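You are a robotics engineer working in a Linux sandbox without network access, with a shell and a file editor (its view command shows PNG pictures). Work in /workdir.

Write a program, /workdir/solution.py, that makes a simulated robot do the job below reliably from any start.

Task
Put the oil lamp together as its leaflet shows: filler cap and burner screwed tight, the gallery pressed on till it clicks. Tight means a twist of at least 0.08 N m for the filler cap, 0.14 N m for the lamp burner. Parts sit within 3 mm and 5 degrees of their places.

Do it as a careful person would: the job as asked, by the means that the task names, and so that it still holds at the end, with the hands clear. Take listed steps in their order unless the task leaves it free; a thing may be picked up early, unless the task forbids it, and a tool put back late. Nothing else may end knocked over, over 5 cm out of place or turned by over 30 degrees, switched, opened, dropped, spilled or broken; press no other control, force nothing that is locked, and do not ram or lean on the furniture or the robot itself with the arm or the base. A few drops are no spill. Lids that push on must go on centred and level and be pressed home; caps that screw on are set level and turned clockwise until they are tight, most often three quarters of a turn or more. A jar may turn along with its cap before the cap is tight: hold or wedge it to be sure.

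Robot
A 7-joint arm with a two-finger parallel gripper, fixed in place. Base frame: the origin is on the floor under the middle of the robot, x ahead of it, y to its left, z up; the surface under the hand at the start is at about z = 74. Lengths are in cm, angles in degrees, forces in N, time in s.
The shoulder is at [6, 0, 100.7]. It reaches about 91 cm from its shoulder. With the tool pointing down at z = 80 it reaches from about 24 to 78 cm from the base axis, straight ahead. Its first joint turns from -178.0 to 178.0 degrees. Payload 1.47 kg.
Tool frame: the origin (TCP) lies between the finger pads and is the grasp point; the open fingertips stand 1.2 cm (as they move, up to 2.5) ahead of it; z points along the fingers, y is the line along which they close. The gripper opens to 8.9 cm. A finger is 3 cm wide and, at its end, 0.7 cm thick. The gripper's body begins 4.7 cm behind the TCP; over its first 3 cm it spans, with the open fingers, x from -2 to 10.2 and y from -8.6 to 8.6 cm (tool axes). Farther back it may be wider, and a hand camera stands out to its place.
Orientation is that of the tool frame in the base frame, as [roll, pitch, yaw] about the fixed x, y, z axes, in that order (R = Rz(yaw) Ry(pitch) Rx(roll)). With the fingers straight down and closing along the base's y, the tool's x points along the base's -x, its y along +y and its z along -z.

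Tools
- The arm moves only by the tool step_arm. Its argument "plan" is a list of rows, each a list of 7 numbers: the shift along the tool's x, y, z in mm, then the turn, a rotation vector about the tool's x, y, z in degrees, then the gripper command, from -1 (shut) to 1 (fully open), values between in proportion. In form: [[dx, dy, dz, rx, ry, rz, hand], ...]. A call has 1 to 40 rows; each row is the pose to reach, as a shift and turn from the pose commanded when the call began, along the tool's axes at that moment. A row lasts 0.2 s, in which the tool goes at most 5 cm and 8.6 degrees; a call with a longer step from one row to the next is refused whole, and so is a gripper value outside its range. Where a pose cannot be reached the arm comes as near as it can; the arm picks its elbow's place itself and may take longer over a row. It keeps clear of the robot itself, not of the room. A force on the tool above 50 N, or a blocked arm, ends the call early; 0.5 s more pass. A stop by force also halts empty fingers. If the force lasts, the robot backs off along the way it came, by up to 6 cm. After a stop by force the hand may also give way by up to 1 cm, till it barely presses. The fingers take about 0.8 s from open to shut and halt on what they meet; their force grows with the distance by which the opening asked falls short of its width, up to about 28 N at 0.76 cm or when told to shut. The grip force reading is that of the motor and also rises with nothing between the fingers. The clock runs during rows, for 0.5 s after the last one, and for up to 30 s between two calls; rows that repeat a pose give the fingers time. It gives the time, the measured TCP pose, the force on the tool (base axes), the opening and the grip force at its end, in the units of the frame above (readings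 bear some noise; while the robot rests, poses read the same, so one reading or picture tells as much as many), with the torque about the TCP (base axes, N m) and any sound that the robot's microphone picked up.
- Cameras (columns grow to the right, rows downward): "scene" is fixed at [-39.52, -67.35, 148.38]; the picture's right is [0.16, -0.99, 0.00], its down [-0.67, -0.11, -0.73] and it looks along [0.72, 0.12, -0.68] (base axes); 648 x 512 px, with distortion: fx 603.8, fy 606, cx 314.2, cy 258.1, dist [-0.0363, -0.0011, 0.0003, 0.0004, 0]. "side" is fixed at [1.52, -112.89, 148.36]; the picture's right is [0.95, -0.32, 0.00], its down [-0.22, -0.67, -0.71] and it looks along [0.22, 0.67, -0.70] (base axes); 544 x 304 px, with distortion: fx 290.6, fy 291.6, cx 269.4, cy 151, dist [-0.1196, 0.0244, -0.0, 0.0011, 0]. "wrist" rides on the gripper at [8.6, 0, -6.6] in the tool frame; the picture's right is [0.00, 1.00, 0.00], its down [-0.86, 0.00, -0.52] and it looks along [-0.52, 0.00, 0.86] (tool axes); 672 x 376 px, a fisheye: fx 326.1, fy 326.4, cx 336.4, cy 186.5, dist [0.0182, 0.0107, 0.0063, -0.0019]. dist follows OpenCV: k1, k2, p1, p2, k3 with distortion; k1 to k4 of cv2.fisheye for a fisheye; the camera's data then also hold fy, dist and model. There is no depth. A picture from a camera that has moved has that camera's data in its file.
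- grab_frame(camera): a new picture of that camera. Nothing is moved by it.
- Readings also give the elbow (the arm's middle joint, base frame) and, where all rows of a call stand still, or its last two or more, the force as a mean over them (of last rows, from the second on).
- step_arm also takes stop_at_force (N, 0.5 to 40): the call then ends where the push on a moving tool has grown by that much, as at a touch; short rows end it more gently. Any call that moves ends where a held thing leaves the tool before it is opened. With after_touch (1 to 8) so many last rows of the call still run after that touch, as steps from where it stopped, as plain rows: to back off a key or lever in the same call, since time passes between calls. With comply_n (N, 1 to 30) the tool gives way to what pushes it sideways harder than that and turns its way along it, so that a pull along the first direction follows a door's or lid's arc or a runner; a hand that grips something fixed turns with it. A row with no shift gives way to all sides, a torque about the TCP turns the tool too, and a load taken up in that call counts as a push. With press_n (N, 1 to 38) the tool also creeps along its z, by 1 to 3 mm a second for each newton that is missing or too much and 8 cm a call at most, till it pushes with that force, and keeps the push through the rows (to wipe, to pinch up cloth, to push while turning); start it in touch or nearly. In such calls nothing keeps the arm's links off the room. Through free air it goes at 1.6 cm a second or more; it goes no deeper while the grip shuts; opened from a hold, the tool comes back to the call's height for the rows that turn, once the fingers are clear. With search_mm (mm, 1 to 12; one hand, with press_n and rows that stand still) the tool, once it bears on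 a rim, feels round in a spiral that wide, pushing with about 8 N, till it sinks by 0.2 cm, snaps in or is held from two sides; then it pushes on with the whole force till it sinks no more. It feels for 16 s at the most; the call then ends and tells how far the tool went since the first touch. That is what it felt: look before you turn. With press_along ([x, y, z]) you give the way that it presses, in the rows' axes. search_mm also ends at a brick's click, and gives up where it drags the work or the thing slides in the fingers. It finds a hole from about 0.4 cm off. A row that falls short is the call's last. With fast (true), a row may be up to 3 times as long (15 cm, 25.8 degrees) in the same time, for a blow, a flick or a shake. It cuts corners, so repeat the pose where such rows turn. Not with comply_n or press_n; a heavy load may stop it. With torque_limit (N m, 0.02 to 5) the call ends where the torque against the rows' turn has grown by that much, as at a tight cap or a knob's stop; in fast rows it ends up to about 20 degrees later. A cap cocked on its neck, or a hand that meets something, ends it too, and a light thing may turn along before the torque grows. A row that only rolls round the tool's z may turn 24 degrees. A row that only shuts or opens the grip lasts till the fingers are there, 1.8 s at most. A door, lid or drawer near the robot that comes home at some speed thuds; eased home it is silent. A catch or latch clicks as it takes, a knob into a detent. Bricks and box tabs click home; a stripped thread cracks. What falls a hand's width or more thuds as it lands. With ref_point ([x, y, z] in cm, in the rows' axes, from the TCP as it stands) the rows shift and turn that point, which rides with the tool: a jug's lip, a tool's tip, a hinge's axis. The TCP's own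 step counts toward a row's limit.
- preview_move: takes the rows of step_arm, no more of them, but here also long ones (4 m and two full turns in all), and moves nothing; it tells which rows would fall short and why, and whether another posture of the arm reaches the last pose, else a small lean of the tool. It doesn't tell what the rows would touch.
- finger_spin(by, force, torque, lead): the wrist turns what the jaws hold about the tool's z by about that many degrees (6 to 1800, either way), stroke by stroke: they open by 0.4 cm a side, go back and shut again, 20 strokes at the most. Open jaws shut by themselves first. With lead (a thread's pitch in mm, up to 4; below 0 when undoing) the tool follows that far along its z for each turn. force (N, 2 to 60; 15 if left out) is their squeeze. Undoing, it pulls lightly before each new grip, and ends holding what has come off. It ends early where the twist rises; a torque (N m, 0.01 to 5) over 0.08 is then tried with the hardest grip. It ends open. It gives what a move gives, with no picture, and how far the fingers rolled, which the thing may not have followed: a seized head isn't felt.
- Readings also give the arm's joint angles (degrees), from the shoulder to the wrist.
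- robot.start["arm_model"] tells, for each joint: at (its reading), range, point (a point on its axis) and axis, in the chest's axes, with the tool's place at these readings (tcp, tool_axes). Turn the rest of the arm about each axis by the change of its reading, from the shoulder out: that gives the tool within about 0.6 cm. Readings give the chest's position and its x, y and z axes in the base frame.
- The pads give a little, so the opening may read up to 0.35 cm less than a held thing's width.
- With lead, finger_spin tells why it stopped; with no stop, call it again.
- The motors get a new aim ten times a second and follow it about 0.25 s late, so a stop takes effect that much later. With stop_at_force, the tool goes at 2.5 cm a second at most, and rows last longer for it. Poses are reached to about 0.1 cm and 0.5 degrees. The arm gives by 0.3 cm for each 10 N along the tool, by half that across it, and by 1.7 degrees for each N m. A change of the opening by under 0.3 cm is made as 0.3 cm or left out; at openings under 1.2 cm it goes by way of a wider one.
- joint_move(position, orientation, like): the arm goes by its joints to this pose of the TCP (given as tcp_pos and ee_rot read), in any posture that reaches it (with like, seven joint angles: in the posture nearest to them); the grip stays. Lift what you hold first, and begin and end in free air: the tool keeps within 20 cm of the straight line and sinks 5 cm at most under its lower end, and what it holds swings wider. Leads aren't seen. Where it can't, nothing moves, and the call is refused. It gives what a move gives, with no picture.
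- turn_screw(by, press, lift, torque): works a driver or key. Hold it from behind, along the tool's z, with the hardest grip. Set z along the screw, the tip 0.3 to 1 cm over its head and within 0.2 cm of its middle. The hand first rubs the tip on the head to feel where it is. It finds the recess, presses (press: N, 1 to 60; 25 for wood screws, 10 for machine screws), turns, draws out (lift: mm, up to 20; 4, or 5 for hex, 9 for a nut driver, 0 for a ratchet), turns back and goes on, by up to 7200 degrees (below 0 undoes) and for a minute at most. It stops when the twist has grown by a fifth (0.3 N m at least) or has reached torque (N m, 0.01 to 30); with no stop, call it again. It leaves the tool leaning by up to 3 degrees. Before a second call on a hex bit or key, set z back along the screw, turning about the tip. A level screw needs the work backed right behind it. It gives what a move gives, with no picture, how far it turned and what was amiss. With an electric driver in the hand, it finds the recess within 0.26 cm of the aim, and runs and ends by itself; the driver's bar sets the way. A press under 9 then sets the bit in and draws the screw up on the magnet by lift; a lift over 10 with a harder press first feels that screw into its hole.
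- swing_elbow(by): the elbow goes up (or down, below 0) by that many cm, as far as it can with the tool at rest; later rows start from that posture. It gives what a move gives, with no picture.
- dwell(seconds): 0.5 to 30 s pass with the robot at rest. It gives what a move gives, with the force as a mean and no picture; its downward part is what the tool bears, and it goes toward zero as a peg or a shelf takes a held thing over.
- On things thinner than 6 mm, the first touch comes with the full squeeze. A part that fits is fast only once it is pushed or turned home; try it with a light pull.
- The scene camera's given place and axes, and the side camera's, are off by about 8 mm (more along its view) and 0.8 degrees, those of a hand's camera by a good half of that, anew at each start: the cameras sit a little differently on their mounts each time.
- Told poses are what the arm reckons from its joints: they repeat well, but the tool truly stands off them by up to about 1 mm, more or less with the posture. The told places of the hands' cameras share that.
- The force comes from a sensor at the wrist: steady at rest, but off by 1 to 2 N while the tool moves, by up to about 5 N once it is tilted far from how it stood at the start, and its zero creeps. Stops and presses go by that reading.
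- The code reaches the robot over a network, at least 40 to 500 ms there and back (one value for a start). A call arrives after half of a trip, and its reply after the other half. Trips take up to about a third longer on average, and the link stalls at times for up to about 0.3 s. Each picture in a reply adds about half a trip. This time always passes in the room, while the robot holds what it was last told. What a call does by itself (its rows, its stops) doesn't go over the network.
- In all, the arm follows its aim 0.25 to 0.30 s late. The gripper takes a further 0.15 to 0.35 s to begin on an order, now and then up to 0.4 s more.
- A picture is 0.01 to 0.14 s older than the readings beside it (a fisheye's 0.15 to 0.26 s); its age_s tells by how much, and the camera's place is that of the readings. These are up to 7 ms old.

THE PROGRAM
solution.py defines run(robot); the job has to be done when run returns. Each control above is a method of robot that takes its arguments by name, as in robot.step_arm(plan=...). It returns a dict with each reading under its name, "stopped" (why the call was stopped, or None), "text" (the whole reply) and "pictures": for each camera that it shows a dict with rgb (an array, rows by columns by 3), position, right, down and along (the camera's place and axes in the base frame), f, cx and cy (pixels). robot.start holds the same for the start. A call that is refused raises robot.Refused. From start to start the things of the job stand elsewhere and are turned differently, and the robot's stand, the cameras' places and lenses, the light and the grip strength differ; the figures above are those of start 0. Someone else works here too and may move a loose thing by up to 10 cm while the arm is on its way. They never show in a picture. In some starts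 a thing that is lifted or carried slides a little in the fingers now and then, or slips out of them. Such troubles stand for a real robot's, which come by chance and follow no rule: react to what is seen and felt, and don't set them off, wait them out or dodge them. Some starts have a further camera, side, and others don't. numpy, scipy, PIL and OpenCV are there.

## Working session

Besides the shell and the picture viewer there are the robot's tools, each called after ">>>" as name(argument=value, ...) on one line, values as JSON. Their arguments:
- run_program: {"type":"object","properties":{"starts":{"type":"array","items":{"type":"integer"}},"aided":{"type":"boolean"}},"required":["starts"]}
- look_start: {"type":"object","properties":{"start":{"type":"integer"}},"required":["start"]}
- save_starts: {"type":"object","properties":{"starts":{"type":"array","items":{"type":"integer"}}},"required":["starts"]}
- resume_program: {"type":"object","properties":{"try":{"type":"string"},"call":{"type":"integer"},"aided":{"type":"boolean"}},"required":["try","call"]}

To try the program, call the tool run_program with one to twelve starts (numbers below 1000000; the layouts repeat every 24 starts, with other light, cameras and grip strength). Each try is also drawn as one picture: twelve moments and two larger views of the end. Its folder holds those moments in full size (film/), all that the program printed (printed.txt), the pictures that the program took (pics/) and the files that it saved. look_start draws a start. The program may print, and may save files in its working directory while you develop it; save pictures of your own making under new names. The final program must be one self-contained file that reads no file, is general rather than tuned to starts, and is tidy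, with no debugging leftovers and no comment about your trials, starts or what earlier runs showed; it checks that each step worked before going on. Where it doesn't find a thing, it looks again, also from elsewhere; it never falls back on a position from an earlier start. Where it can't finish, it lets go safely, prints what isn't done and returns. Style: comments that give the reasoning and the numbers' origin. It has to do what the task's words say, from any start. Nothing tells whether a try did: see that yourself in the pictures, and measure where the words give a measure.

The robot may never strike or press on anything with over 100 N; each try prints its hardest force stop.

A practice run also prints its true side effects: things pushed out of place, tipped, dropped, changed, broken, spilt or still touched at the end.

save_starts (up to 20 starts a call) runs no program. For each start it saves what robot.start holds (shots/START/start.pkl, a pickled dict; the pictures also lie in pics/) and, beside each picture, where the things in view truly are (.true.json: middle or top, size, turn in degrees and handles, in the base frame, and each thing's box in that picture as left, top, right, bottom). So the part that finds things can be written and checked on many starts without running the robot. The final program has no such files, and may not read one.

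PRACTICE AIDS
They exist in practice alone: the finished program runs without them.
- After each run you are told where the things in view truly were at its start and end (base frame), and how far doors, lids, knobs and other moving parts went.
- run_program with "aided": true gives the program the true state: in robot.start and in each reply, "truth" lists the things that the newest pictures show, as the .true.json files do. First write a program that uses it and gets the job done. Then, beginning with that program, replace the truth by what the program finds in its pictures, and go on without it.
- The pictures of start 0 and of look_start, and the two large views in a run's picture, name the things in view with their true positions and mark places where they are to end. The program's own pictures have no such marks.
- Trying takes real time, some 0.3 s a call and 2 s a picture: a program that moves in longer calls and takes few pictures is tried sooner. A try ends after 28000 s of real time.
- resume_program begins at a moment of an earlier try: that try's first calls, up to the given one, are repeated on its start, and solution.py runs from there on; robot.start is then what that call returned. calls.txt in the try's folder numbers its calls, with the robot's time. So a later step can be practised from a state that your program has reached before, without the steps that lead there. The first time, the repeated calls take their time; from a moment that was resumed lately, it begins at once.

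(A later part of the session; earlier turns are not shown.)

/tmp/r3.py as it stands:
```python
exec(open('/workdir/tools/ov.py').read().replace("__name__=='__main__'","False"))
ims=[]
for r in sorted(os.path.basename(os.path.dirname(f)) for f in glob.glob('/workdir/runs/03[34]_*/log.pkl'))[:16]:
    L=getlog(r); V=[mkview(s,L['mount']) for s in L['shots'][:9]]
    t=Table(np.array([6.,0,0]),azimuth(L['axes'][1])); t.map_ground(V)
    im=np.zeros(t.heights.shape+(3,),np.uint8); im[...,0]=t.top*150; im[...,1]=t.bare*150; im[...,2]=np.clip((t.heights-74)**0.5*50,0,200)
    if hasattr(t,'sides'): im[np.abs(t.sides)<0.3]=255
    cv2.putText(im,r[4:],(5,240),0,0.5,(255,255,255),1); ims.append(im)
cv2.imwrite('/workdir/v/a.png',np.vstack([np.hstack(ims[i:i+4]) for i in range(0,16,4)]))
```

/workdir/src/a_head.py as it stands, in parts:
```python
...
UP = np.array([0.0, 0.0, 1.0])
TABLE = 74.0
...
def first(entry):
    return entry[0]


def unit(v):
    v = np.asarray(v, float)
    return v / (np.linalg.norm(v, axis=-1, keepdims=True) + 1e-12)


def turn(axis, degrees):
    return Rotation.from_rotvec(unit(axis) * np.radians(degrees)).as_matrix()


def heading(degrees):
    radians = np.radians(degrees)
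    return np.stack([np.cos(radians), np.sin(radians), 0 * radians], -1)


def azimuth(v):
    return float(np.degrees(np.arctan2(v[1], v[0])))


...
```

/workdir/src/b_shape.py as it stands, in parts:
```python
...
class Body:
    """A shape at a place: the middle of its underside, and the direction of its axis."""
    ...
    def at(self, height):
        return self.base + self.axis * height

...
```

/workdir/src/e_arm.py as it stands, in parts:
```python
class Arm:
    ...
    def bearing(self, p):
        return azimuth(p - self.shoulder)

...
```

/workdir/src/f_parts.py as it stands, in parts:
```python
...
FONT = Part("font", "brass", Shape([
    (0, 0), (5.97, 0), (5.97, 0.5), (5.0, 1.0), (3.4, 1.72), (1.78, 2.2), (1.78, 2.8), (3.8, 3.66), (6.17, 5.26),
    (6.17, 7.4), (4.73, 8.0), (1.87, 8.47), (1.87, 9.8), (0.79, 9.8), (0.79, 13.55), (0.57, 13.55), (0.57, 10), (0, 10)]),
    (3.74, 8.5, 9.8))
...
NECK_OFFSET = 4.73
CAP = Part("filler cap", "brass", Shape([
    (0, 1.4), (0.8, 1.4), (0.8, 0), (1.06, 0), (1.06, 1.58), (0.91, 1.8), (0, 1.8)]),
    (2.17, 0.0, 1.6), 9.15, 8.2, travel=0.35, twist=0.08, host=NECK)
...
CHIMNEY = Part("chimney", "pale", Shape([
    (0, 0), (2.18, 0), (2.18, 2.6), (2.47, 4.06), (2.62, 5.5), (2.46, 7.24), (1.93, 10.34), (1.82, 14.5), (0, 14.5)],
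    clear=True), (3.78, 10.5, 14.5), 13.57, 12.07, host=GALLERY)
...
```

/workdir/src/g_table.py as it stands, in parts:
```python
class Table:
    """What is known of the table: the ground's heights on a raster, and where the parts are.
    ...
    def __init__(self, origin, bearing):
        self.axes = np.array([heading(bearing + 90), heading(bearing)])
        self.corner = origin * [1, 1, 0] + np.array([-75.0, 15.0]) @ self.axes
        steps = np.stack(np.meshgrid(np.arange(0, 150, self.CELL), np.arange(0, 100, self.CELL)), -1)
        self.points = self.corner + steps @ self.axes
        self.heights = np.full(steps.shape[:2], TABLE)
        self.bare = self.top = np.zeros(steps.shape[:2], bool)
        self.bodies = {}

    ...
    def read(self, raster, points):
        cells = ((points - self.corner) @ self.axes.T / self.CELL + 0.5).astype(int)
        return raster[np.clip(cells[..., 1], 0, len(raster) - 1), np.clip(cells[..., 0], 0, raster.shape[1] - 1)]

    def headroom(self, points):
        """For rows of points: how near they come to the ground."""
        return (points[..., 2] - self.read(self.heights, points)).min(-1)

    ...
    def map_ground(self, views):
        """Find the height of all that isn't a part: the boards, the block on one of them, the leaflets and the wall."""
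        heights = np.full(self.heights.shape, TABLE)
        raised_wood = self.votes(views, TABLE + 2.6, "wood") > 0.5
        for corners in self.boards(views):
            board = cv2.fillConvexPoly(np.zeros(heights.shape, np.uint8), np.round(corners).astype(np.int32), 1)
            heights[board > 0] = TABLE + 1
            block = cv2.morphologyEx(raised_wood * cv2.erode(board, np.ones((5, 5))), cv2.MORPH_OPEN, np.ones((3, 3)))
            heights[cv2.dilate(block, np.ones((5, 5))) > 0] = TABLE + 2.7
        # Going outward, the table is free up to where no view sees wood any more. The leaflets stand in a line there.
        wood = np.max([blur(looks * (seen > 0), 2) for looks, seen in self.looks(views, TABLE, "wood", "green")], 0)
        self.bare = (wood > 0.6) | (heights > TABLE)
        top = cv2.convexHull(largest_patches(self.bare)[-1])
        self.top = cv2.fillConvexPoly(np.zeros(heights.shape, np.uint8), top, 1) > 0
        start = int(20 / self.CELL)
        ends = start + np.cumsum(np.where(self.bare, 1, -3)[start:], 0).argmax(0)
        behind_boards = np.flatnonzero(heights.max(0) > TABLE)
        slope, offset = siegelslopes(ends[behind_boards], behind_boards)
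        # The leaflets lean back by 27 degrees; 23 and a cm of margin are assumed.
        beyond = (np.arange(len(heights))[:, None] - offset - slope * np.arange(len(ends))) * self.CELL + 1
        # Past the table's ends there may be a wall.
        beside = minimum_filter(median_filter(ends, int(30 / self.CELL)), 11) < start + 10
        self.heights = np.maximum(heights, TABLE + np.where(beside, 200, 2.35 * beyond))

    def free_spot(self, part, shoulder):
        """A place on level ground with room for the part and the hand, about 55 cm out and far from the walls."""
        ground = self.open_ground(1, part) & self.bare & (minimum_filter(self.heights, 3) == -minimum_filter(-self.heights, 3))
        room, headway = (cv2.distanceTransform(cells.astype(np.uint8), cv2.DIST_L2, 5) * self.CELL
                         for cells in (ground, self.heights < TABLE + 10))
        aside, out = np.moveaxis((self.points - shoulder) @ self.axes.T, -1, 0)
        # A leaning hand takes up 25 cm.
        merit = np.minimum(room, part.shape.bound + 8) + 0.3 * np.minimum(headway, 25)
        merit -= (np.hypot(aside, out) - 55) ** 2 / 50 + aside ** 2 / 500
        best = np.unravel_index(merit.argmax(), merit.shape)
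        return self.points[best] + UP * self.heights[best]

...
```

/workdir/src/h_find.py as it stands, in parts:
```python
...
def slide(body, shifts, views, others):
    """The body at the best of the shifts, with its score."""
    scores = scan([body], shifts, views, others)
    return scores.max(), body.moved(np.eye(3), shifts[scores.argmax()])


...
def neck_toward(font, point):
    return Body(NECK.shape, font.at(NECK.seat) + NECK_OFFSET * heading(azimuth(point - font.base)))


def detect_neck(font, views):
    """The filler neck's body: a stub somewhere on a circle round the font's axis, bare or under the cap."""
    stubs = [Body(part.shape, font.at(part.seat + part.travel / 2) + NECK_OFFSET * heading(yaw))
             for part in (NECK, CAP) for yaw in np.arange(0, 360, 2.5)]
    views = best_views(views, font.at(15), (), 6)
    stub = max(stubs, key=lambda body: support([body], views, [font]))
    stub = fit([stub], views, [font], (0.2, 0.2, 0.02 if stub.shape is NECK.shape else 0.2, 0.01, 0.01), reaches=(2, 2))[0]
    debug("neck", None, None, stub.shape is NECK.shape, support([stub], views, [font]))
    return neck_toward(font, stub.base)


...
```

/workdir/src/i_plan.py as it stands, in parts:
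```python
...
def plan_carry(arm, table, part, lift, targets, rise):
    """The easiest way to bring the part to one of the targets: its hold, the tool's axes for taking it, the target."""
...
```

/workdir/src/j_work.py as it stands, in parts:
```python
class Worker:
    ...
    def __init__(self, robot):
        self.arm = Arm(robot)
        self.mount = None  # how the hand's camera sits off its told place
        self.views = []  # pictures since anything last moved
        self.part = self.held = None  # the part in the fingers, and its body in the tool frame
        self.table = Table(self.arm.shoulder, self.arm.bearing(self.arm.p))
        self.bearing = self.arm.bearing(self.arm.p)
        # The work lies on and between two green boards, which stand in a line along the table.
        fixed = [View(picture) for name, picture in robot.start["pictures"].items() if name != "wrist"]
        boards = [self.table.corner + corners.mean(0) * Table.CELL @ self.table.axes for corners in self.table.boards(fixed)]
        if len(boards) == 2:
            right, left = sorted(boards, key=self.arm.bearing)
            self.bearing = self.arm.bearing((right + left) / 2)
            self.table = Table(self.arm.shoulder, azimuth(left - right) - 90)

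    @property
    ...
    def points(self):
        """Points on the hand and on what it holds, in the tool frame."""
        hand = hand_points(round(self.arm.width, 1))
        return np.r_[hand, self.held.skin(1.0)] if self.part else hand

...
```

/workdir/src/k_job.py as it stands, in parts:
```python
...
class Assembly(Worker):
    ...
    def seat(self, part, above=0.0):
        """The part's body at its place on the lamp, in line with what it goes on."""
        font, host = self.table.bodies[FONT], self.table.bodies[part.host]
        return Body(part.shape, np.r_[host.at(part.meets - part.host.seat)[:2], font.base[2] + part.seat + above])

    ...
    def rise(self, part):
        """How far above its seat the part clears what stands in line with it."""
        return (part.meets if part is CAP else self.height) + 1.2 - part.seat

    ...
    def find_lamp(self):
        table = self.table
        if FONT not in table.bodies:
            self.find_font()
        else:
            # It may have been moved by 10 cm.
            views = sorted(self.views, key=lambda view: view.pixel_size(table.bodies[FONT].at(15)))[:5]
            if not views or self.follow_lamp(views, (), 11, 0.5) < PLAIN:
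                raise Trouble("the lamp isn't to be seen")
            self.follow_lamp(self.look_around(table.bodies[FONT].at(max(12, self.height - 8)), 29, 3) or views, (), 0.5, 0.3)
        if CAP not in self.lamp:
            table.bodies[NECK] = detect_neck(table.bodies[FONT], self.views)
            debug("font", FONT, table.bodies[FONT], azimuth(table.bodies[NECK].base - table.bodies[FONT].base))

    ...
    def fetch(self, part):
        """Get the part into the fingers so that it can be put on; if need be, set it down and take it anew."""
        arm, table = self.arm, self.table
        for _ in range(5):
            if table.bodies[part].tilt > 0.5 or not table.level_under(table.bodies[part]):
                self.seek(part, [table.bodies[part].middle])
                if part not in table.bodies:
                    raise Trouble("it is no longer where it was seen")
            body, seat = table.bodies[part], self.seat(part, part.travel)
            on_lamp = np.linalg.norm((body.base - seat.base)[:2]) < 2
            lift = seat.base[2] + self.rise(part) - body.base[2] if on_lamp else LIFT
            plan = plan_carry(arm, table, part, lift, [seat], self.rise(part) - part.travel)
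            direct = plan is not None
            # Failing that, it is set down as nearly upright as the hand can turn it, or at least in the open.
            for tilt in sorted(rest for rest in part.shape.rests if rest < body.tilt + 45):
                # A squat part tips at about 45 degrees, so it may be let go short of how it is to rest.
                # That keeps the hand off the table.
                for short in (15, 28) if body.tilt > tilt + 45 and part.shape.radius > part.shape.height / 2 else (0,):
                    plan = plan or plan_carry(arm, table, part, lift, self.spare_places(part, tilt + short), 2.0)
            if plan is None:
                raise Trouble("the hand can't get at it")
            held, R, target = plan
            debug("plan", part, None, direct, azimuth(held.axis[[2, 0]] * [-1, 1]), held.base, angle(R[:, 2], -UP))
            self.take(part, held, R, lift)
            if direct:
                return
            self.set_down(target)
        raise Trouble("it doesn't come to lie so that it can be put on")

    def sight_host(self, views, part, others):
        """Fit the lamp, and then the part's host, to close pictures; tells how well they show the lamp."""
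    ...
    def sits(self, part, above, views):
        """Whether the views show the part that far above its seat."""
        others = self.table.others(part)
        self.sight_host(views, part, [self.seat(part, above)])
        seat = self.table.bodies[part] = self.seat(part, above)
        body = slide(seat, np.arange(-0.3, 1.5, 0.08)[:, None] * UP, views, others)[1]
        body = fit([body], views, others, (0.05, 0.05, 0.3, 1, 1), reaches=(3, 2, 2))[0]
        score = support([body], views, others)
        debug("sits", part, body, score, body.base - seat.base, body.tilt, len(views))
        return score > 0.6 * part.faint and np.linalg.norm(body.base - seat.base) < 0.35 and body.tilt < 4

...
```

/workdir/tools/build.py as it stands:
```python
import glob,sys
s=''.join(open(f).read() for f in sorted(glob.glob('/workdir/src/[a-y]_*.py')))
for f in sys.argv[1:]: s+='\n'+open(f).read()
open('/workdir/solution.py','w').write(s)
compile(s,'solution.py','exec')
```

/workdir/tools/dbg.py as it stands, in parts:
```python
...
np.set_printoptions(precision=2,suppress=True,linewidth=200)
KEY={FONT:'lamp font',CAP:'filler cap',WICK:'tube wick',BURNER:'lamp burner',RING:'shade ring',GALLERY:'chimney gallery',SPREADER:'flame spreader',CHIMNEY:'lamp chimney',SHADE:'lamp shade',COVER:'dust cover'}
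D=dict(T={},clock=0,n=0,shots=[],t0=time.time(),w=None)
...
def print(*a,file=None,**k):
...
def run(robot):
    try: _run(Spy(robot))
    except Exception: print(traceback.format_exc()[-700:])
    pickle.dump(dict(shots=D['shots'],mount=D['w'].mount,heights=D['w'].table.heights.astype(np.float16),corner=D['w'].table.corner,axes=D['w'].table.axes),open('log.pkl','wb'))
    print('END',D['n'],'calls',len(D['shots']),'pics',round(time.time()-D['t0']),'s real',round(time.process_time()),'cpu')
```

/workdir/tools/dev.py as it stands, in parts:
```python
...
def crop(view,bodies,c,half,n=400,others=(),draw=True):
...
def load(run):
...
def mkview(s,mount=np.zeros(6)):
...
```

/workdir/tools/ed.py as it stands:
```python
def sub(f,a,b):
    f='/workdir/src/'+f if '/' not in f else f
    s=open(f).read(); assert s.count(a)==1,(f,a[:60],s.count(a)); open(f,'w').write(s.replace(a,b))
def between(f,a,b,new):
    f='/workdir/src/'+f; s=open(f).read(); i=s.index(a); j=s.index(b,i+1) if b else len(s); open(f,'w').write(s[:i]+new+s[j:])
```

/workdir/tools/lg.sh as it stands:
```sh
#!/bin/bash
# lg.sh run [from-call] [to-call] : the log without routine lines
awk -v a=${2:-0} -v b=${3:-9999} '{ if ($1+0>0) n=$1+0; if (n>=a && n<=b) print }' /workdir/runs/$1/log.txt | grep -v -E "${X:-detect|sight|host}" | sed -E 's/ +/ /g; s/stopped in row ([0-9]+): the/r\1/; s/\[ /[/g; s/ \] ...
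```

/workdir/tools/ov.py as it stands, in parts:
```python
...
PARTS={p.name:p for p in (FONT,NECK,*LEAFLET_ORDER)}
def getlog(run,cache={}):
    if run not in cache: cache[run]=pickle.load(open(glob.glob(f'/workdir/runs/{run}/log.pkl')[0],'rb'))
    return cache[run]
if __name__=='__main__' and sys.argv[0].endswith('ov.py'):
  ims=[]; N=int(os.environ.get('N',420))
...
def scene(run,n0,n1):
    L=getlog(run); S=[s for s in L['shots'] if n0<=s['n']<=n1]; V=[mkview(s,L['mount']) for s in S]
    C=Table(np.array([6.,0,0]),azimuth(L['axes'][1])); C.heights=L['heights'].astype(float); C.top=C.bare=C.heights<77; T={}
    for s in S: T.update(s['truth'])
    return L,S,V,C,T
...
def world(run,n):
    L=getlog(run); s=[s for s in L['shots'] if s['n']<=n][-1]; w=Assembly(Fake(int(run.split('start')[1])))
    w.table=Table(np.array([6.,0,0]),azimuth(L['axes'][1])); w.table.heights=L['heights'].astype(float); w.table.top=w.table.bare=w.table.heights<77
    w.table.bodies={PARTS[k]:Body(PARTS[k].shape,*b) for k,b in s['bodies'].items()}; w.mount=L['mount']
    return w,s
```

View /workdir/v/a.png

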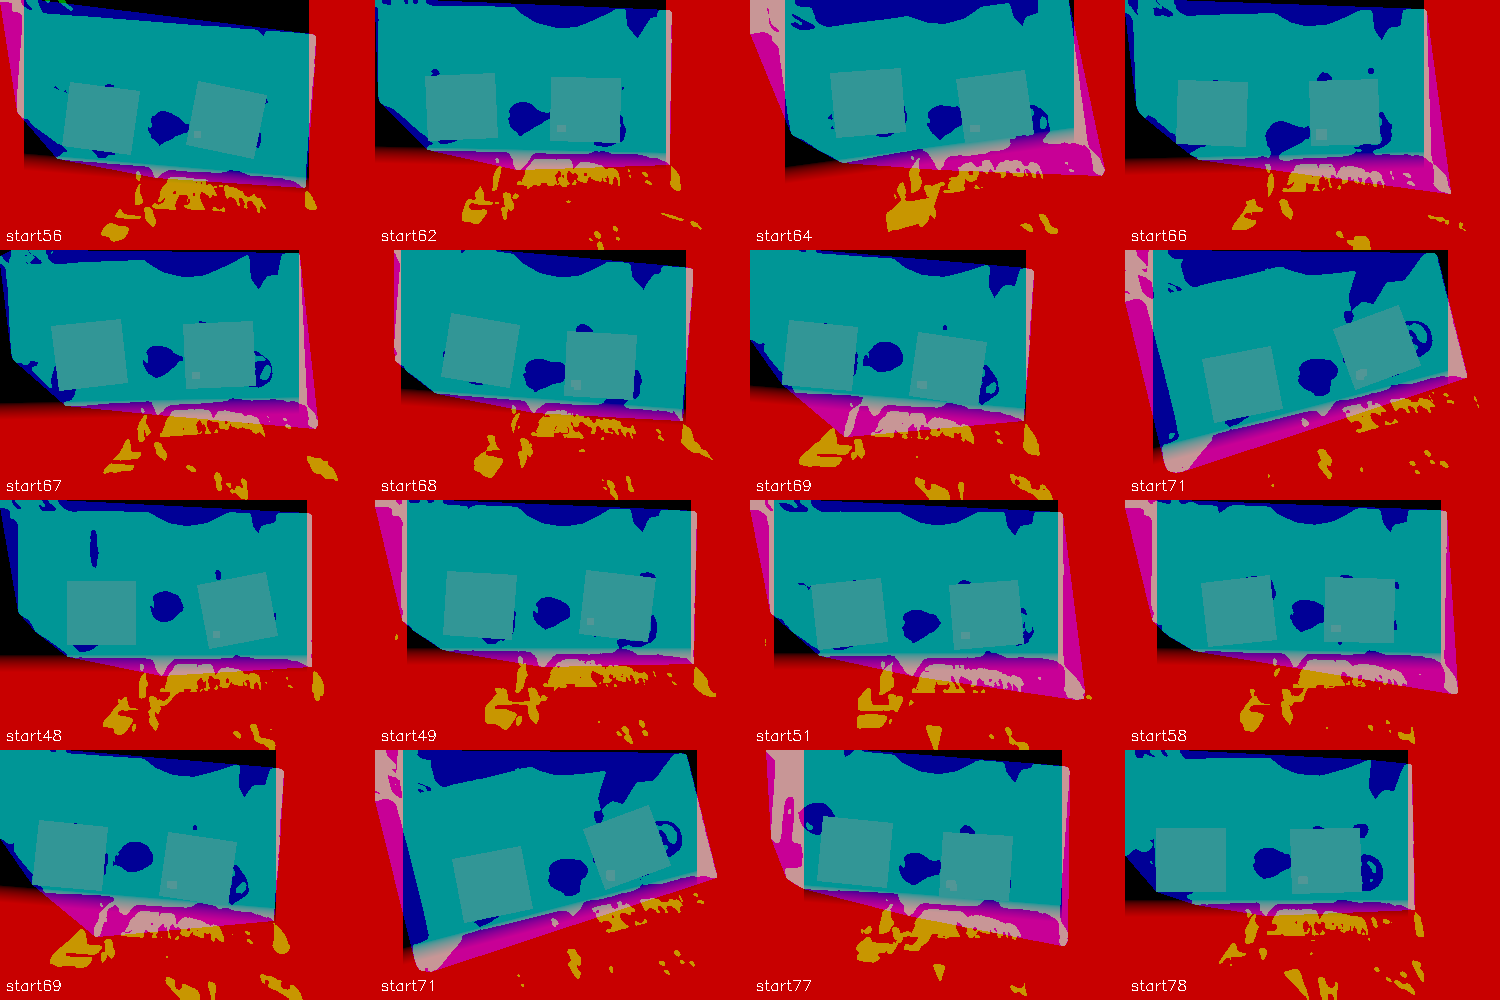

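```bash
cd /workdir; export OMP_NUM_THREADS=1 OPENBLAS_NUM_THREADS=1; cat > /tmp/e.py <<'E'
import sys; sys.path.insert(0,'/workdir/tools')
from ed import *
between('g_table.py',"        # Past the table's ends there may be a wall.","    def free_spot",'''        self.heights = np.maximum(heights, TABLE + 2.35 * beyond)
        # Past the table's ends there may be a wall. The ends are taken as straight, and 1.5 cm nearer than they are seen.
        rows = np.arange(start, int(np.nonzero(heights > TABLE)[0].mean()))
        wood, columns = (self.bare & self.top)[rows], np.arange(len(ends))
        right, left = (np.polyval(siegelslopes(column, rows), np.arange(len(heights)))[:, None]
                       for column in (wood.argmax(1), columns[-1] - wood[:, ::-1].argmax(1)))
        self.sides = np.minimum(columns - right, left - columns) * self.CELL - 1.5
        self.top &= self.sides > 0

''')
sub('g_table.py','''        self.bare = self.top = np.zeros(steps.shape[:2], bool)
''','''        self.sides = np.full(steps.shape[:2], np.inf)  # how far it is to the table's nearer end
        self.bare = self.top = np.zeros(steps.shape[:2], bool)
''')
sub('g_table.py','''        """For rows of points: how near they come to the ground."""
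        return (points[..., 2] - self.read(self.heights, points)).min(-1)''','''        """For rows of points: how near they come to the ground or to a wall."""
        return np.minimum(points[..., 2] - self.read(self.heights, points), self.read(self.sides, points)).min(-1)''')
sub('g_table.py','0.3 * np.minimum(headway, 25)','0.3 * np.minimum(np.minimum(headway, self.sides), 25)')
sub('/workdir/tools/dbg.py',"heights=D['w'].table.heights.astype(np.float16),","heights=D['w'].table.heights.astype(np.float16),sides=D['w'].table.sides.astype(np.float16),top=D['w'].table.top,bare=D['w'].table.bare,")
sub('/workdir/tools/ov.py',"w.table.top=w.table.bare=w.table.heights<77","w.table.top=L.get('top',w.table.heights<77); w.table.bare=L.get('bare',w.table.top); w.table.sides=L.get('sides',w.table.sides).astype(float)")
E
python3 /tmp/e.py; python3 /tmp/r3.py; python3 - <<'E'
import pickle,numpy as np
L=pickle.load(open('/workdir/runs/034_start77/log.pkl','rb'))
for s in L['shots']:
    if 350<s['n']<420 and 'shade ring' in s['truth']: t=s['truth']['shade ring']; print(s['n'],t['centre'],t['yaw'],t['tilt'],end=' | ')
E
sed -n 362,370p runs/034_start77/calls.txt
```

```text
357 [70.8, 25.0, 75.9] -90.0 0 | 363 [70.8, 25.0, 75.9] -90.0 0 | 374 [72.4, 22.4, 75.9] -90.0 0 | 377 [72.4, 22.4, 75.9] -90.0 0 | 380 [72.4, 22.4, 75.9] -90.0 0 | 383 [72.4, 22.4, 75.9] -90.0 0 | 386 [72.4, 22.4, 75.9] -90.0 0 | 389 [72.4, 22.4, 75.9] -90.0 0 | 392 [72.4, 22.4, 75.9] -90.0 0 | 395 [72.4, 22.4, 75.9] -90.0 0 | 398 [72.4, 22.4, 75.9] -90.0 0 | 402 [72.4, 22.4, 75.9] -90.0 0 | 406 [72.4, 22.4, 75.9] -90.0 0 | 410 [72.4, 22.4, 75.9] -90.0 0 | 414 [72.4, 22.4, 75.9] -90.0 0 | 419 [72.4, 22.5, 79.8] -89.0 1 | 362 602.9 s dwell
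363 603.0 s grab_frame
364 604.5 s step_arm
365 606.9 s step_arm
366 608.1 s step_arm
367 609.6 s step_arm
368 611.6 s step_arm
369 612.8 s step_arm
370 614.9 s step_arm
```

View /workdir/v/a.png

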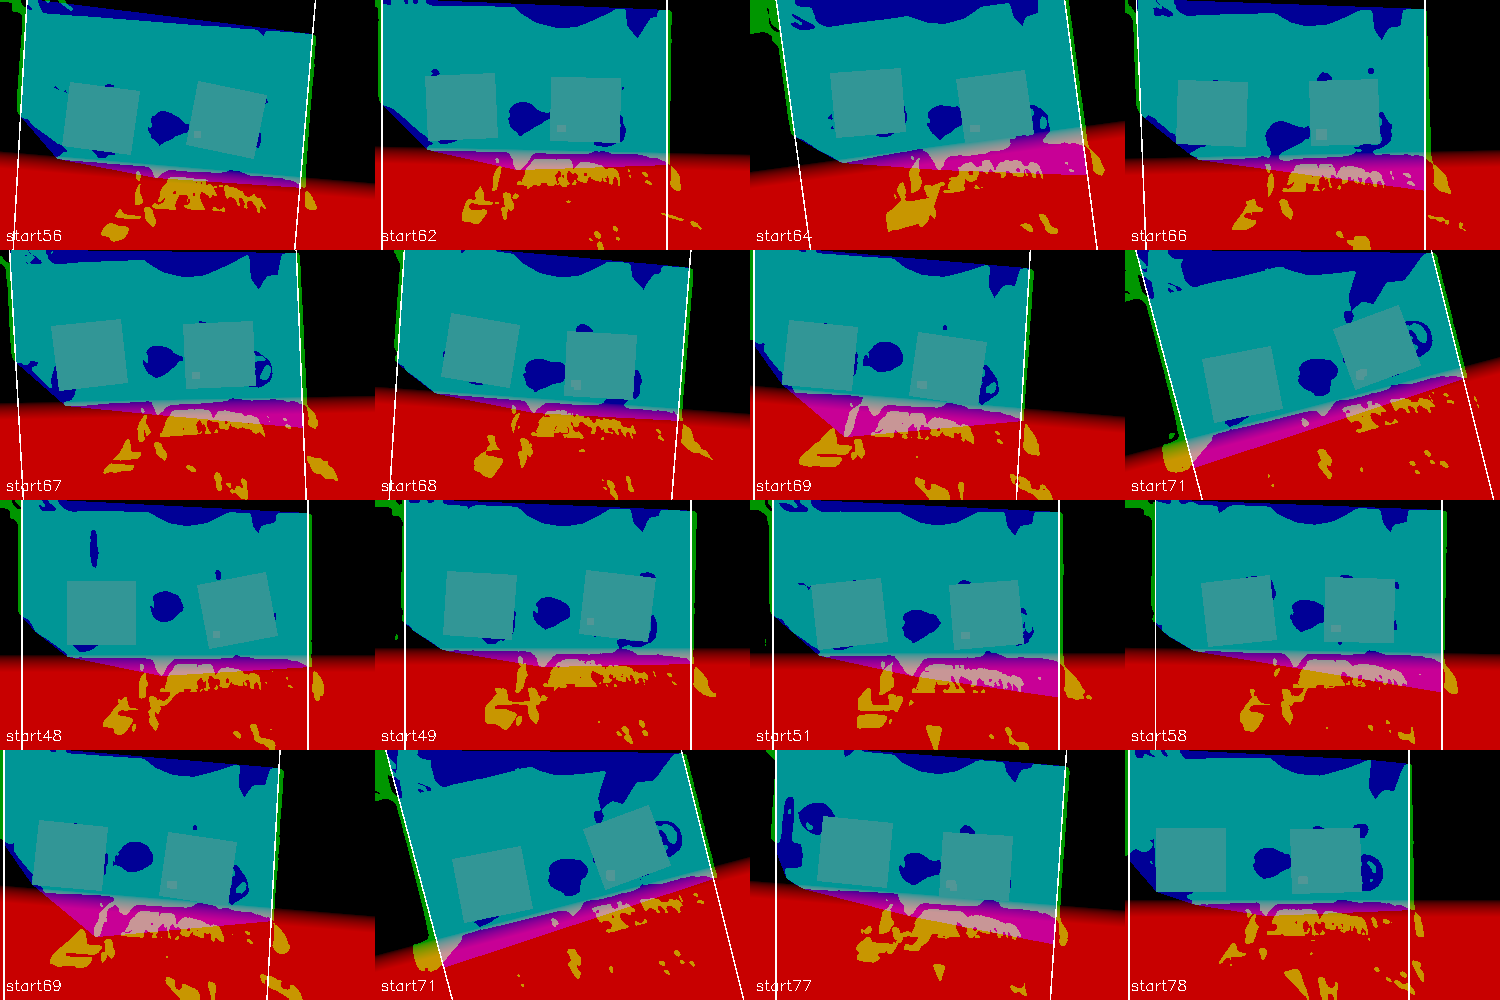

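```bash
cd /workdir; export OMP_NUM_THREADS=1 OPENBLAS_NUM_THREADS=1; cat > /tmp/e.py <<'E'
import sys; sys.path.insert(0,'/workdir/tools')
from ed import *
sub('j_work.py','''            self.bearing = self.arm.bearing((right + left) / 2)
            self.table = Table(self.arm.shoulder, azimuth(left - right) - 90)
''','''            middle, along = (right + left) / 2, unit(left - right)
            self.bearing = self.arm.bearing(middle)
            self.table = Table(self.arm.shoulder + along * ((middle - self.arm.shoulder) @ along), azimuth(along) - 90)
''')
s=open('/workdir/tools/ov.py').read().replace("Table(np.array([6.,0,0]),azimuth(L['axes'][1]))","mktable(L)").replace("def getlog(","def mktable(L): return Table(L['corner']-np.array([-75.,15])@L['axes'],azimuth(L['axes'][1]))\ndef getlog(")
open('/workdir/tools/ov.py','w').write(s)
E
python3 /tmp/e.py; grep -n "Table(" tools/*.py | cut -c1-120; W=130 tools/lg.sh 034_start48 295 326;  W=130 tools/lg.sh 034_start48 392 500 | grep chimney; N=400 C=4 python3 tools/ov.py 034_start48:322:8 034_start48:326:8 034_start48:333:8 034_start77:131:2.5 034_start77:140:2.5 034_start77:144:2.5 034_start77:148:2.5 2>&1 | tail -3
```

```text
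tools/det.py:9:    C=Table(np.array([6.,0,0]),np.degrees(np.arctan2(*(b-a)[1::-1]))-90); C.bodies[FONT]=B[0]
tools/ov.py:4:def mktable(L): return Table(L['corner']-np.array([-75.,15])@L['axes'],azimuth(L['axes'][1]))
296 490s lower spreader e[0.05 -0.23 0.22] tilt 0/1 0.22 [-0.5 -0.3 0.4] r8 force on
299 494s sits spreader e[0.04 -0.23 0.22] tilt 0/0 0.29 [0. -0.01 0.22] 0.15 1
311 511s inspect chimney e[0. -0.06 -0.04] tilt 95/95 0.17
311 511s plan chimney True 50.00 [-9.94 0. 9.99] 44.69
316 522s hover chimney e[-0.01 -0.14 -0.04] tilt 95/95 0.08
319 527s grip chimney 3.73
321 529s held chimney e[-0.07 -0.18 -0.02] tilt 95/94 T[-0.03 -0.18 0.06] 0.11 [-0. -0.05 -0.] 0.26
326 536s held chimney e[-0.16 0.24 -0.12] tilt 1/5 T[-0.28 0.02 -0.14] 0.12 [-0.01 0.01 -0.01] 0.61
392 619s held chimney e[-0.24 0.11 -0.35] tilt 0/5 T[-0.41 0.15 0.04] 0.21 [-0.02 0. -0.03] 0.57
401 629s held chimney e[-0.04 -0.14 0.15] tilt 0/5 T[0.14 0.14 -0.07] 0.12 [0.03 -0.02 0.04] 0.45
444 682s plan chimney True 0.00 [0. 0. 14.21] 0.00
448 688s hover chimney e[-0.01 -0.09 0.05] tilt 0/0 0.20
451 695s grip chimney 3.76
453 697s held chimney e[0.01 -0.04 0.03] tilt 1/0 T[0.03 0.03 -0.03] 0.24 [-0.02 0. 0.] 0.88
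458 702s held chimney e[0.02 -0.07 0.07] tilt 0/1 T[0.06 0.04 -0.07] 0.26 [0.05 0.01 -0.] 0.16
461 706s held chimney e[-0.03 -0.08 0.02] tilt 0/1 T[0.03 0.08 -0.02] 0.26 [0.01 -0.02 -0.] 0.02
463 709s lower chimney e[-0.03 -0.11 -0.03] tilt 0/1 0.05 [0. -0.7 -0.4] r8 force on
466 712s sits chimney e[-0.01 -0.08 0.14] tilt 1/0 0.23 [0.06 -0.06 0.12] 0.62 1
    m=[x for x in s['marks'] if x[0] not in('sight','host')][0]; c=B[m[1]]
      ~~~~~~~~~~~~~~~~~~~~~~~~~~~~~~~~~~~~~~~~~~~~~~~~~~~~~~^^^
IndexError: list index out of range
```

```bash
cd /workdir; export OMP_NUM_THREADS=1 OPENBLAS_NUM_THREADS=1; cat > /tmp/r4.py <<'E'
exec(open('/workdir/tools/ov.py').read().replace("__name__=='__main__'","False"))
L=getlog('034_start77'); ims=[]
for s in L['shots']:
    if 131<=s['n']<=148:
        v=mkview(s,L['mount']); B={k:Body(PARTS[k].shape,*b) for k,b in s['bodies'].items()}
        b=[m for x in L['shots'] if x['n']==148 for m in x['marks'] if m[0]=='sits'][0]; c=Body(CAP.shape,np.r_[b[2][:2],82.2])
        print(s['n'],s['truth'].get('filler cap',{}).get('centre'),c.middle,B['font'].base,s['truth']['lamp font']['centre'])
        ims.append(np.vstack([crop(v,[c,B['font']],c.middle,3,n=330,draw=d) for d in (0,1)]))
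cv2.imwrite('/workdir/v/a.png',np.hstack(ims))
E
python3 /tmp/r4.py; grep -h "sits cap" runs/03*/log.txt | awk '{for(i=1;i<=NF;i++) if($i=="tilt") printf "%s ", $(i+2)}'; X="detect" tools/lg.sh 034_start77 95 150 | grep -E "sight|host|stroke"
```

```text
131 [70.4, -10.1, 83.0] [ 70.531 -10.029  83.1  ] [68.327 -5.812 74.   ] [68.4, -5.9, 80.8]
137 [70.4, -10.1, 83.0] [ 70.531 -10.029  83.1  ] [68.342 -5.784 74.   ] [68.4, -5.9, 80.8]
143 [70.4, -10.1, 83.0] [ 70.531 -10.029  83.1  ] [68.342 -5.784 74.   ] [68.4, -5.9, 80.8]
148 [70.4, -10.1, 83.0] [ 70.531 -10.029  83.1  ] [68.342 -5.784 74.   ] [68.4, -5.9, 80.8]
0.20 0.21 0.16 0.15 0.30 0.23 0.15 0.29 0.28 0.25 0.16 0.25 0.12 0.19 0.20 0.16 0.17 0.22 0.28 0.24 0.29 0.19 0.27 0.13 0.20 0.21 0.27 0.11 0.26 0.17 0.26 0.20 0.26 0.24 0.29 0.21 0.40 0.19 0.20 0.25 0.28 0.13 0.23 0.17 0.18 0.16 0.15 0.28 0.40 0.09 0.19 0.07 0.11 0.28 0.26  96 178s stroke cap 94.82 95 0.03 [-0.26 -0.3 -0.07] [-3.4 -1.4 3.6] 
100 185s stroke cap 95.52 95 0.02 [-0.11 -0.08 -0.18] [-2.7 -1. 2.5] 
104 193s stroke cap 94.82 95 0.02 [-0.06 -0.04 -0.09] [-2.8 0.3 3.6] 
108 200s stroke cap 95.02 95 -0.01 [-0.05 -0.07 -0.16] [-2.4 -0.7 2.4] 
112 207s stroke cap 95.02 95 0.00 [-0.01 0.03 -0.11] [-0.8 0.8 2.8] 
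116 214s stroke cap 94.92 95 0.02 [-0. 0.04 0.02] [-1. 0.3 2.9] 
120 222s stroke cap 95.02 95 0.02 [0. 0.02 -0.05] [-0.8 0.6 3.] 
124 229s stroke cap 49.62 95 -0.08 [-0.03 0.03 -0.05] [-0.2 0.3 0.1] r5 torque grew by the amount as
128 234s stroke cap 2.62 95 0.12 [0.08 -0.03 -0.01] [-5. -0.1 9.5] 
131 238s sight font e[-0.06 0.12 -0.03] tilt 0/0 0.35 [0.01 0.03 -0.]
131 238s host neck at[70.61 -9.94 82.55] tilt 0 0.00 [0. 0. 0.]
148 262s sight font e[-0.05 0.06 -0.03] tilt 0/0 0.36 [0.01 -0.06 0.]
148 262s host neck at[70.62 -9.99 82.55] tilt 0 0.00 [0. 0. 0.]
```

View /workdir/v/a.png

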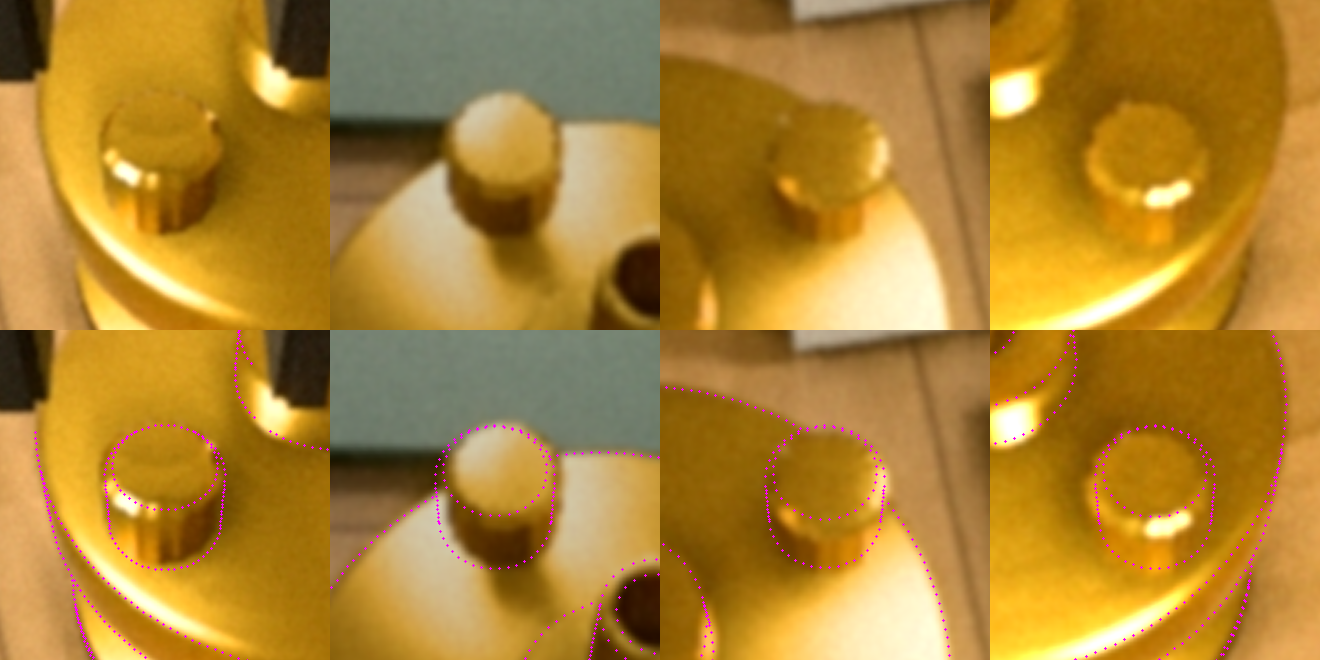

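```bash
cd /workdir; export OMP_NUM_THREADS=1 OPENBLAS_NUM_THREADS=1; cat > /tmp/e.py <<'E'
import sys; sys.path.insert(0,'/workdir/tools')
from ed import *
sub('h_find.py','''def detect_neck(font, views):
    """The filler neck's body: a stub somewhere on a circle round the font's axis, bare or under the cap."""
    stubs = [Body(part.shape, font.at(part.seat + part.travel / 2) + NECK_OFFSET * heading(yaw))
             for part in (NECK, CAP) for yaw in np.arange(0, 360, 2.5)]
''','''def detect_neck(font, views, yaws):
    """The filler neck's body: a stub at one of these headings from the font's axis, bare or under the cap."""
    stubs = [Body(part.shape, font.at(part.seat + part.travel / 2) + NECK_OFFSET * heading(yaw))
             for part in (NECK, CAP) for yaw in yaws]
''')
sub('k_job.py','detect_neck(table.bodies[FONT], self.views)','detect_neck(table.bodies[FONT], self.views, np.arange(0, 360, 2.5))')
sub('k_job.py','''        self.sight_host(views, part, [self.seat(part, above)])
''','''        self.sight_host(views, part, [self.seat(part, above)])
        if part is CAP and part in self.fastened:
            # The font may have turned a little along with the cap.
            font, neck = self.table.bodies[FONT], self.table.bodies[NECK]
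            self.table.bodies[NECK] = detect_neck(font, views, azimuth(neck.base - font.base) + np.arange(-15, 16))
''')
sub('k_job.py','''            plan = plan_carry(arm, table, part, lift, [seat], self.rise(part) - part.travel)
''','''            # Taken lying, the long chimney droops by a few degrees, which glass hardly shows: it is stood up first.
            droops = part is CHIMNEY and body.tilt > 45
            plan = None if droops else plan_carry(arm, table, part, lift, [seat], self.rise(part) - part.travel)
''')
E
python3 /tmp/e.py; cat > /tmp/r5.py <<'E'
exec(open('/workdir/tools/ov.py').read().replace("__name__=='__main__'","False"))
np.set_printoptions(precision=2,suppress=True,linewidth=200)
def debug(tag,part,body,*m):
    if tag=='sits': print('  ',m[0].round(2),m[1],end='')
for r in sorted(os.path.basename(os.path.dirname(f)) for f in glob.glob('/workdir/runs/03[34]_*/log.pkl')):
    L=getlog(r); S=[s for s in L['shots'] if any(m[0]=='sits' and m[1]=='filler cap' for m in s['marks'])]
    if len(S)<2: continue
    s=S[1] if r!='034_start77' else [x for x in S if x['n']==131][0]
    print(r,s['n'],end='')
    for f in (set(),{CAP}):
        w,_=world(r,s['n']); w.fastened=f
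        ok=w.sits(CAP,0,[mkview(s,L['mount'])]); print('',ok,(w.seat(CAP).middle-s['truth']['filler cap']['centre'])[:2],end=' |')
    print()
E
python3 /tmp/r5.py
```

```text
033_start56 210   0.2 [ 0.01  0.01 -0.08] True [ 0.05 -0.05] |   -0.0 [-0.   -0.    1.51] False [ 0.58 -1.16] |
033_start62 113   0.27 [-0.03 -0.03 -0.13] True [ 0.01 -0.02] |   0.03 [-0.   -0.02  0.55] False [0.32 0.1 ] |
033_start64 113   0.26 [ 0.02  0.02 -0.08] True [0.02 0.08] |   -0.01 [ 0.   -0.    1.41] False [-1.   -0.62] |
033_start66 217   0.26 [ 0.02 -0.   -0.09] True [0.05 0.02] |   0.25 [-0.   -0.03 -0.02] True [0.12 0.09] |
033_start67 108   0.26 [-0.01 -0.04  0.03] True [0.08 0.06] |   0.26 [-0.   -0.03  0.02] True [0.06 0.05] |
033_start68 119   0.29 [ 0.01 -0.   -0.12] True [-0.03 -0.03] |   0.29 [-0.02 -0.02 -0.09] True [ 0.02 -0.03] |
033_start71 110   0.4 [-0.02 -0.   -0.11] True [-0.1  -0.04] |   0.4 [ 0.02 -0.01 -0.08] True [-0.15 -0.01] |
034_start48 112   0.2 [ 0.01  0.05 -0.06] True [-0.15 -0.16] |   0.01 [-0.   -0.    0.75] False [-0.96 -1.09] |
034_start49 109   0.28 [ 0.02  0.   -0.08] True [-0.07 -0.  ] |   0.27 [ 0.03 -0.01 -0.06] True [-0.07  0.02] |
034_start51 164   0.23 [ 0.01  0.02 -0.13] True [-0.14 -0.07] |   0.0 [0.01 0.   0.78] False [-1.   -0.96] |
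034_start58 128   0.18 [-0.02 -0.02 -0.08] True [-0.05  0.17] |   0.0 [ 0.   -0.    0.97] False [-1.27  0.31] |
034_start69 162   0.15 [-0.   -0.02 -0.09] True [0.04 0.09] |   -0.01 [ 0.01 -0.    1.45] False [-0.64  1.13] |
034_start71 112   0.4 [ 0.03 -0.   -0.08] True [-0.09 -0.03] |   0.4 [ 0.03 -0.01 -0.08] True [-0.09 -0.03] |
034_start77 131   0.07 [-0.02 -0.03  0.17] False [0.21 0.16] |   0.0 [-0.01 -0.    0.59] False [-0.95 -0.28] |
034_start78 117   0.26 [-0.02 -0.01 -0.08] True [-0.06  0.01] |   0.0 [-0.02 -0.01  1.  ] False [ 1.09 -0.45] |
```

```bash
cd /workdir; export OMP_NUM_THREADS=1 OPENBLAS_NUM_THREADS=1; cat > /tmp/e.py <<'E'
import sys; sys.path.insert(0,'/workdir/tools')
from ed import *
sub('h_find.py','''def detect_neck(font, views, yaws):
    """The filler neck's body: a stub at one of these headings from the font's axis, bare or under the cap."""
    stubs = [Body(part.shape, font.at(part.seat + part.travel / 2) + NECK_OFFSET * heading(yaw))
             for part in (NECK, CAP) for yaw in yaws]
''','''def detect_neck(font, views):
    """The filler neck's body: a stub somewhere on a circle round the font's axis, bare or under the cap."""
    stubs = [Body(part.shape, font.at(part.seat + part.travel / 2) + NECK_OFFSET * heading(yaw))
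             for part in (NECK, CAP) for yaw in np.arange(0, 360, 2.5)]
''')
sub('k_job.py','detect_neck(table.bodies[FONT], self.views, np.arange(0, 360, 2.5))','detect_neck(table.bodies[FONT], self.views)')
between('k_job.py','            font, neck = self.table.bodies[FONT], self.table.bodies[NECK]','        seat = self.table','''            font, cap = self.table.bodies[FONT], self.seat(CAP)
            arc = np.array([turn(UP, degrees) for degrees in range(-12, 13)]) @ (cap.base - font.base) + font.base
            self.table.bodies[NECK] = neck_toward(font, slide(cap, arc - cap.base, views, others)[1].base)
''')
E
python3 /tmp/e.py; python3 /tmp/r5.py
```

```text
033_start56 210   0.2 [ 0.01  0.01 -0.08] True [ 0.05 -0.05] |   0.2 [ 0.01  0.01 -0.08] True [ 0.05 -0.05] |
033_start62 113   0.27 [-0.03 -0.03 -0.13] True [ 0.01 -0.02] |   0.27 [-0.03 -0.03 -0.13] True [ 0.01 -0.02] |
033_start64 113   0.26 [ 0.02  0.02 -0.08] True [0.02 0.08] |   0.26 [ 0.02 -0.01  0.  ] True [0.08 0.14] |
033_start66 217   0.26 [ 0.02 -0.   -0.09] True [0.05 0.02] |   0.25 [-0.   -0.02 -0.05] True [0.11 0.08] |
033_start67 108   0.26 [-0.01 -0.04  0.03] True [0.08 0.06] |   0.26 [ 0.02  0.   -0.02] True [0.01 0.01] |
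033_start68 119   0.29 [ 0.01 -0.   -0.12] True [-0.03 -0.03] |   0.28 [-0.04 -0.02 -0.08] True [ 0.05 -0.03] |
033_start71 110   0.4 [-0.02 -0.   -0.11] True [-0.1  -0.04] |   0.4 [ 0.04 -0.   -0.05] True [-0.17 -0.  ] |
034_start48 112   0.2 [ 0.01  0.05 -0.06] True [-0.15 -0.16] |   0.19 [ 0.   -0.   -0.01] True [-0.1  -0.09] |
034_start49 109   0.28 [ 0.02  0.   -0.08] True [-0.07 -0.  ] |   0.28 [ 0.02  0.   -0.08] True [-0.07 -0.  ] |
034_start51 164   0.23 [ 0.01  0.02 -0.13] True [-0.14 -0.07] |   0.22 [ 0.02 -0.03 -0.04] True [-0.09 -0.01] |
034_start58 128   0.18 [-0.02 -0.02 -0.08] True [-0.05  0.17] |   0.18 [-0.02 -0.02 -0.08] True [-0.05  0.17] |
034_start69 162   0.15 [-0.   -0.02 -0.09] True [0.04 0.09] |   0.15 [-0.   -0.02 -0.09] True [0.04 0.09] |
034_start71 112   0.4 [ 0.03 -0.   -0.08] True [-0.09 -0.03] |   0.4 [ 0.03 -0.   -0.08] True [-0.09 -0.03] |
034_start77 131   0.07 [-0.02 -0.03  0.17] False [0.21 0.16] |   0.17 [ 0.02 -0.02  0.04] True [-0.01  0.05] |
034_start78 117   0.26 [-0.02 -0.01 -0.08] True [-0.06  0.01] |   0.26 [-0.02 -0.01 -0.08] True [-0.06  0.01] |
```

```bash
cd /workdir; python3 tools/build.py tools/dbg.py
```

```text
(no output)
```

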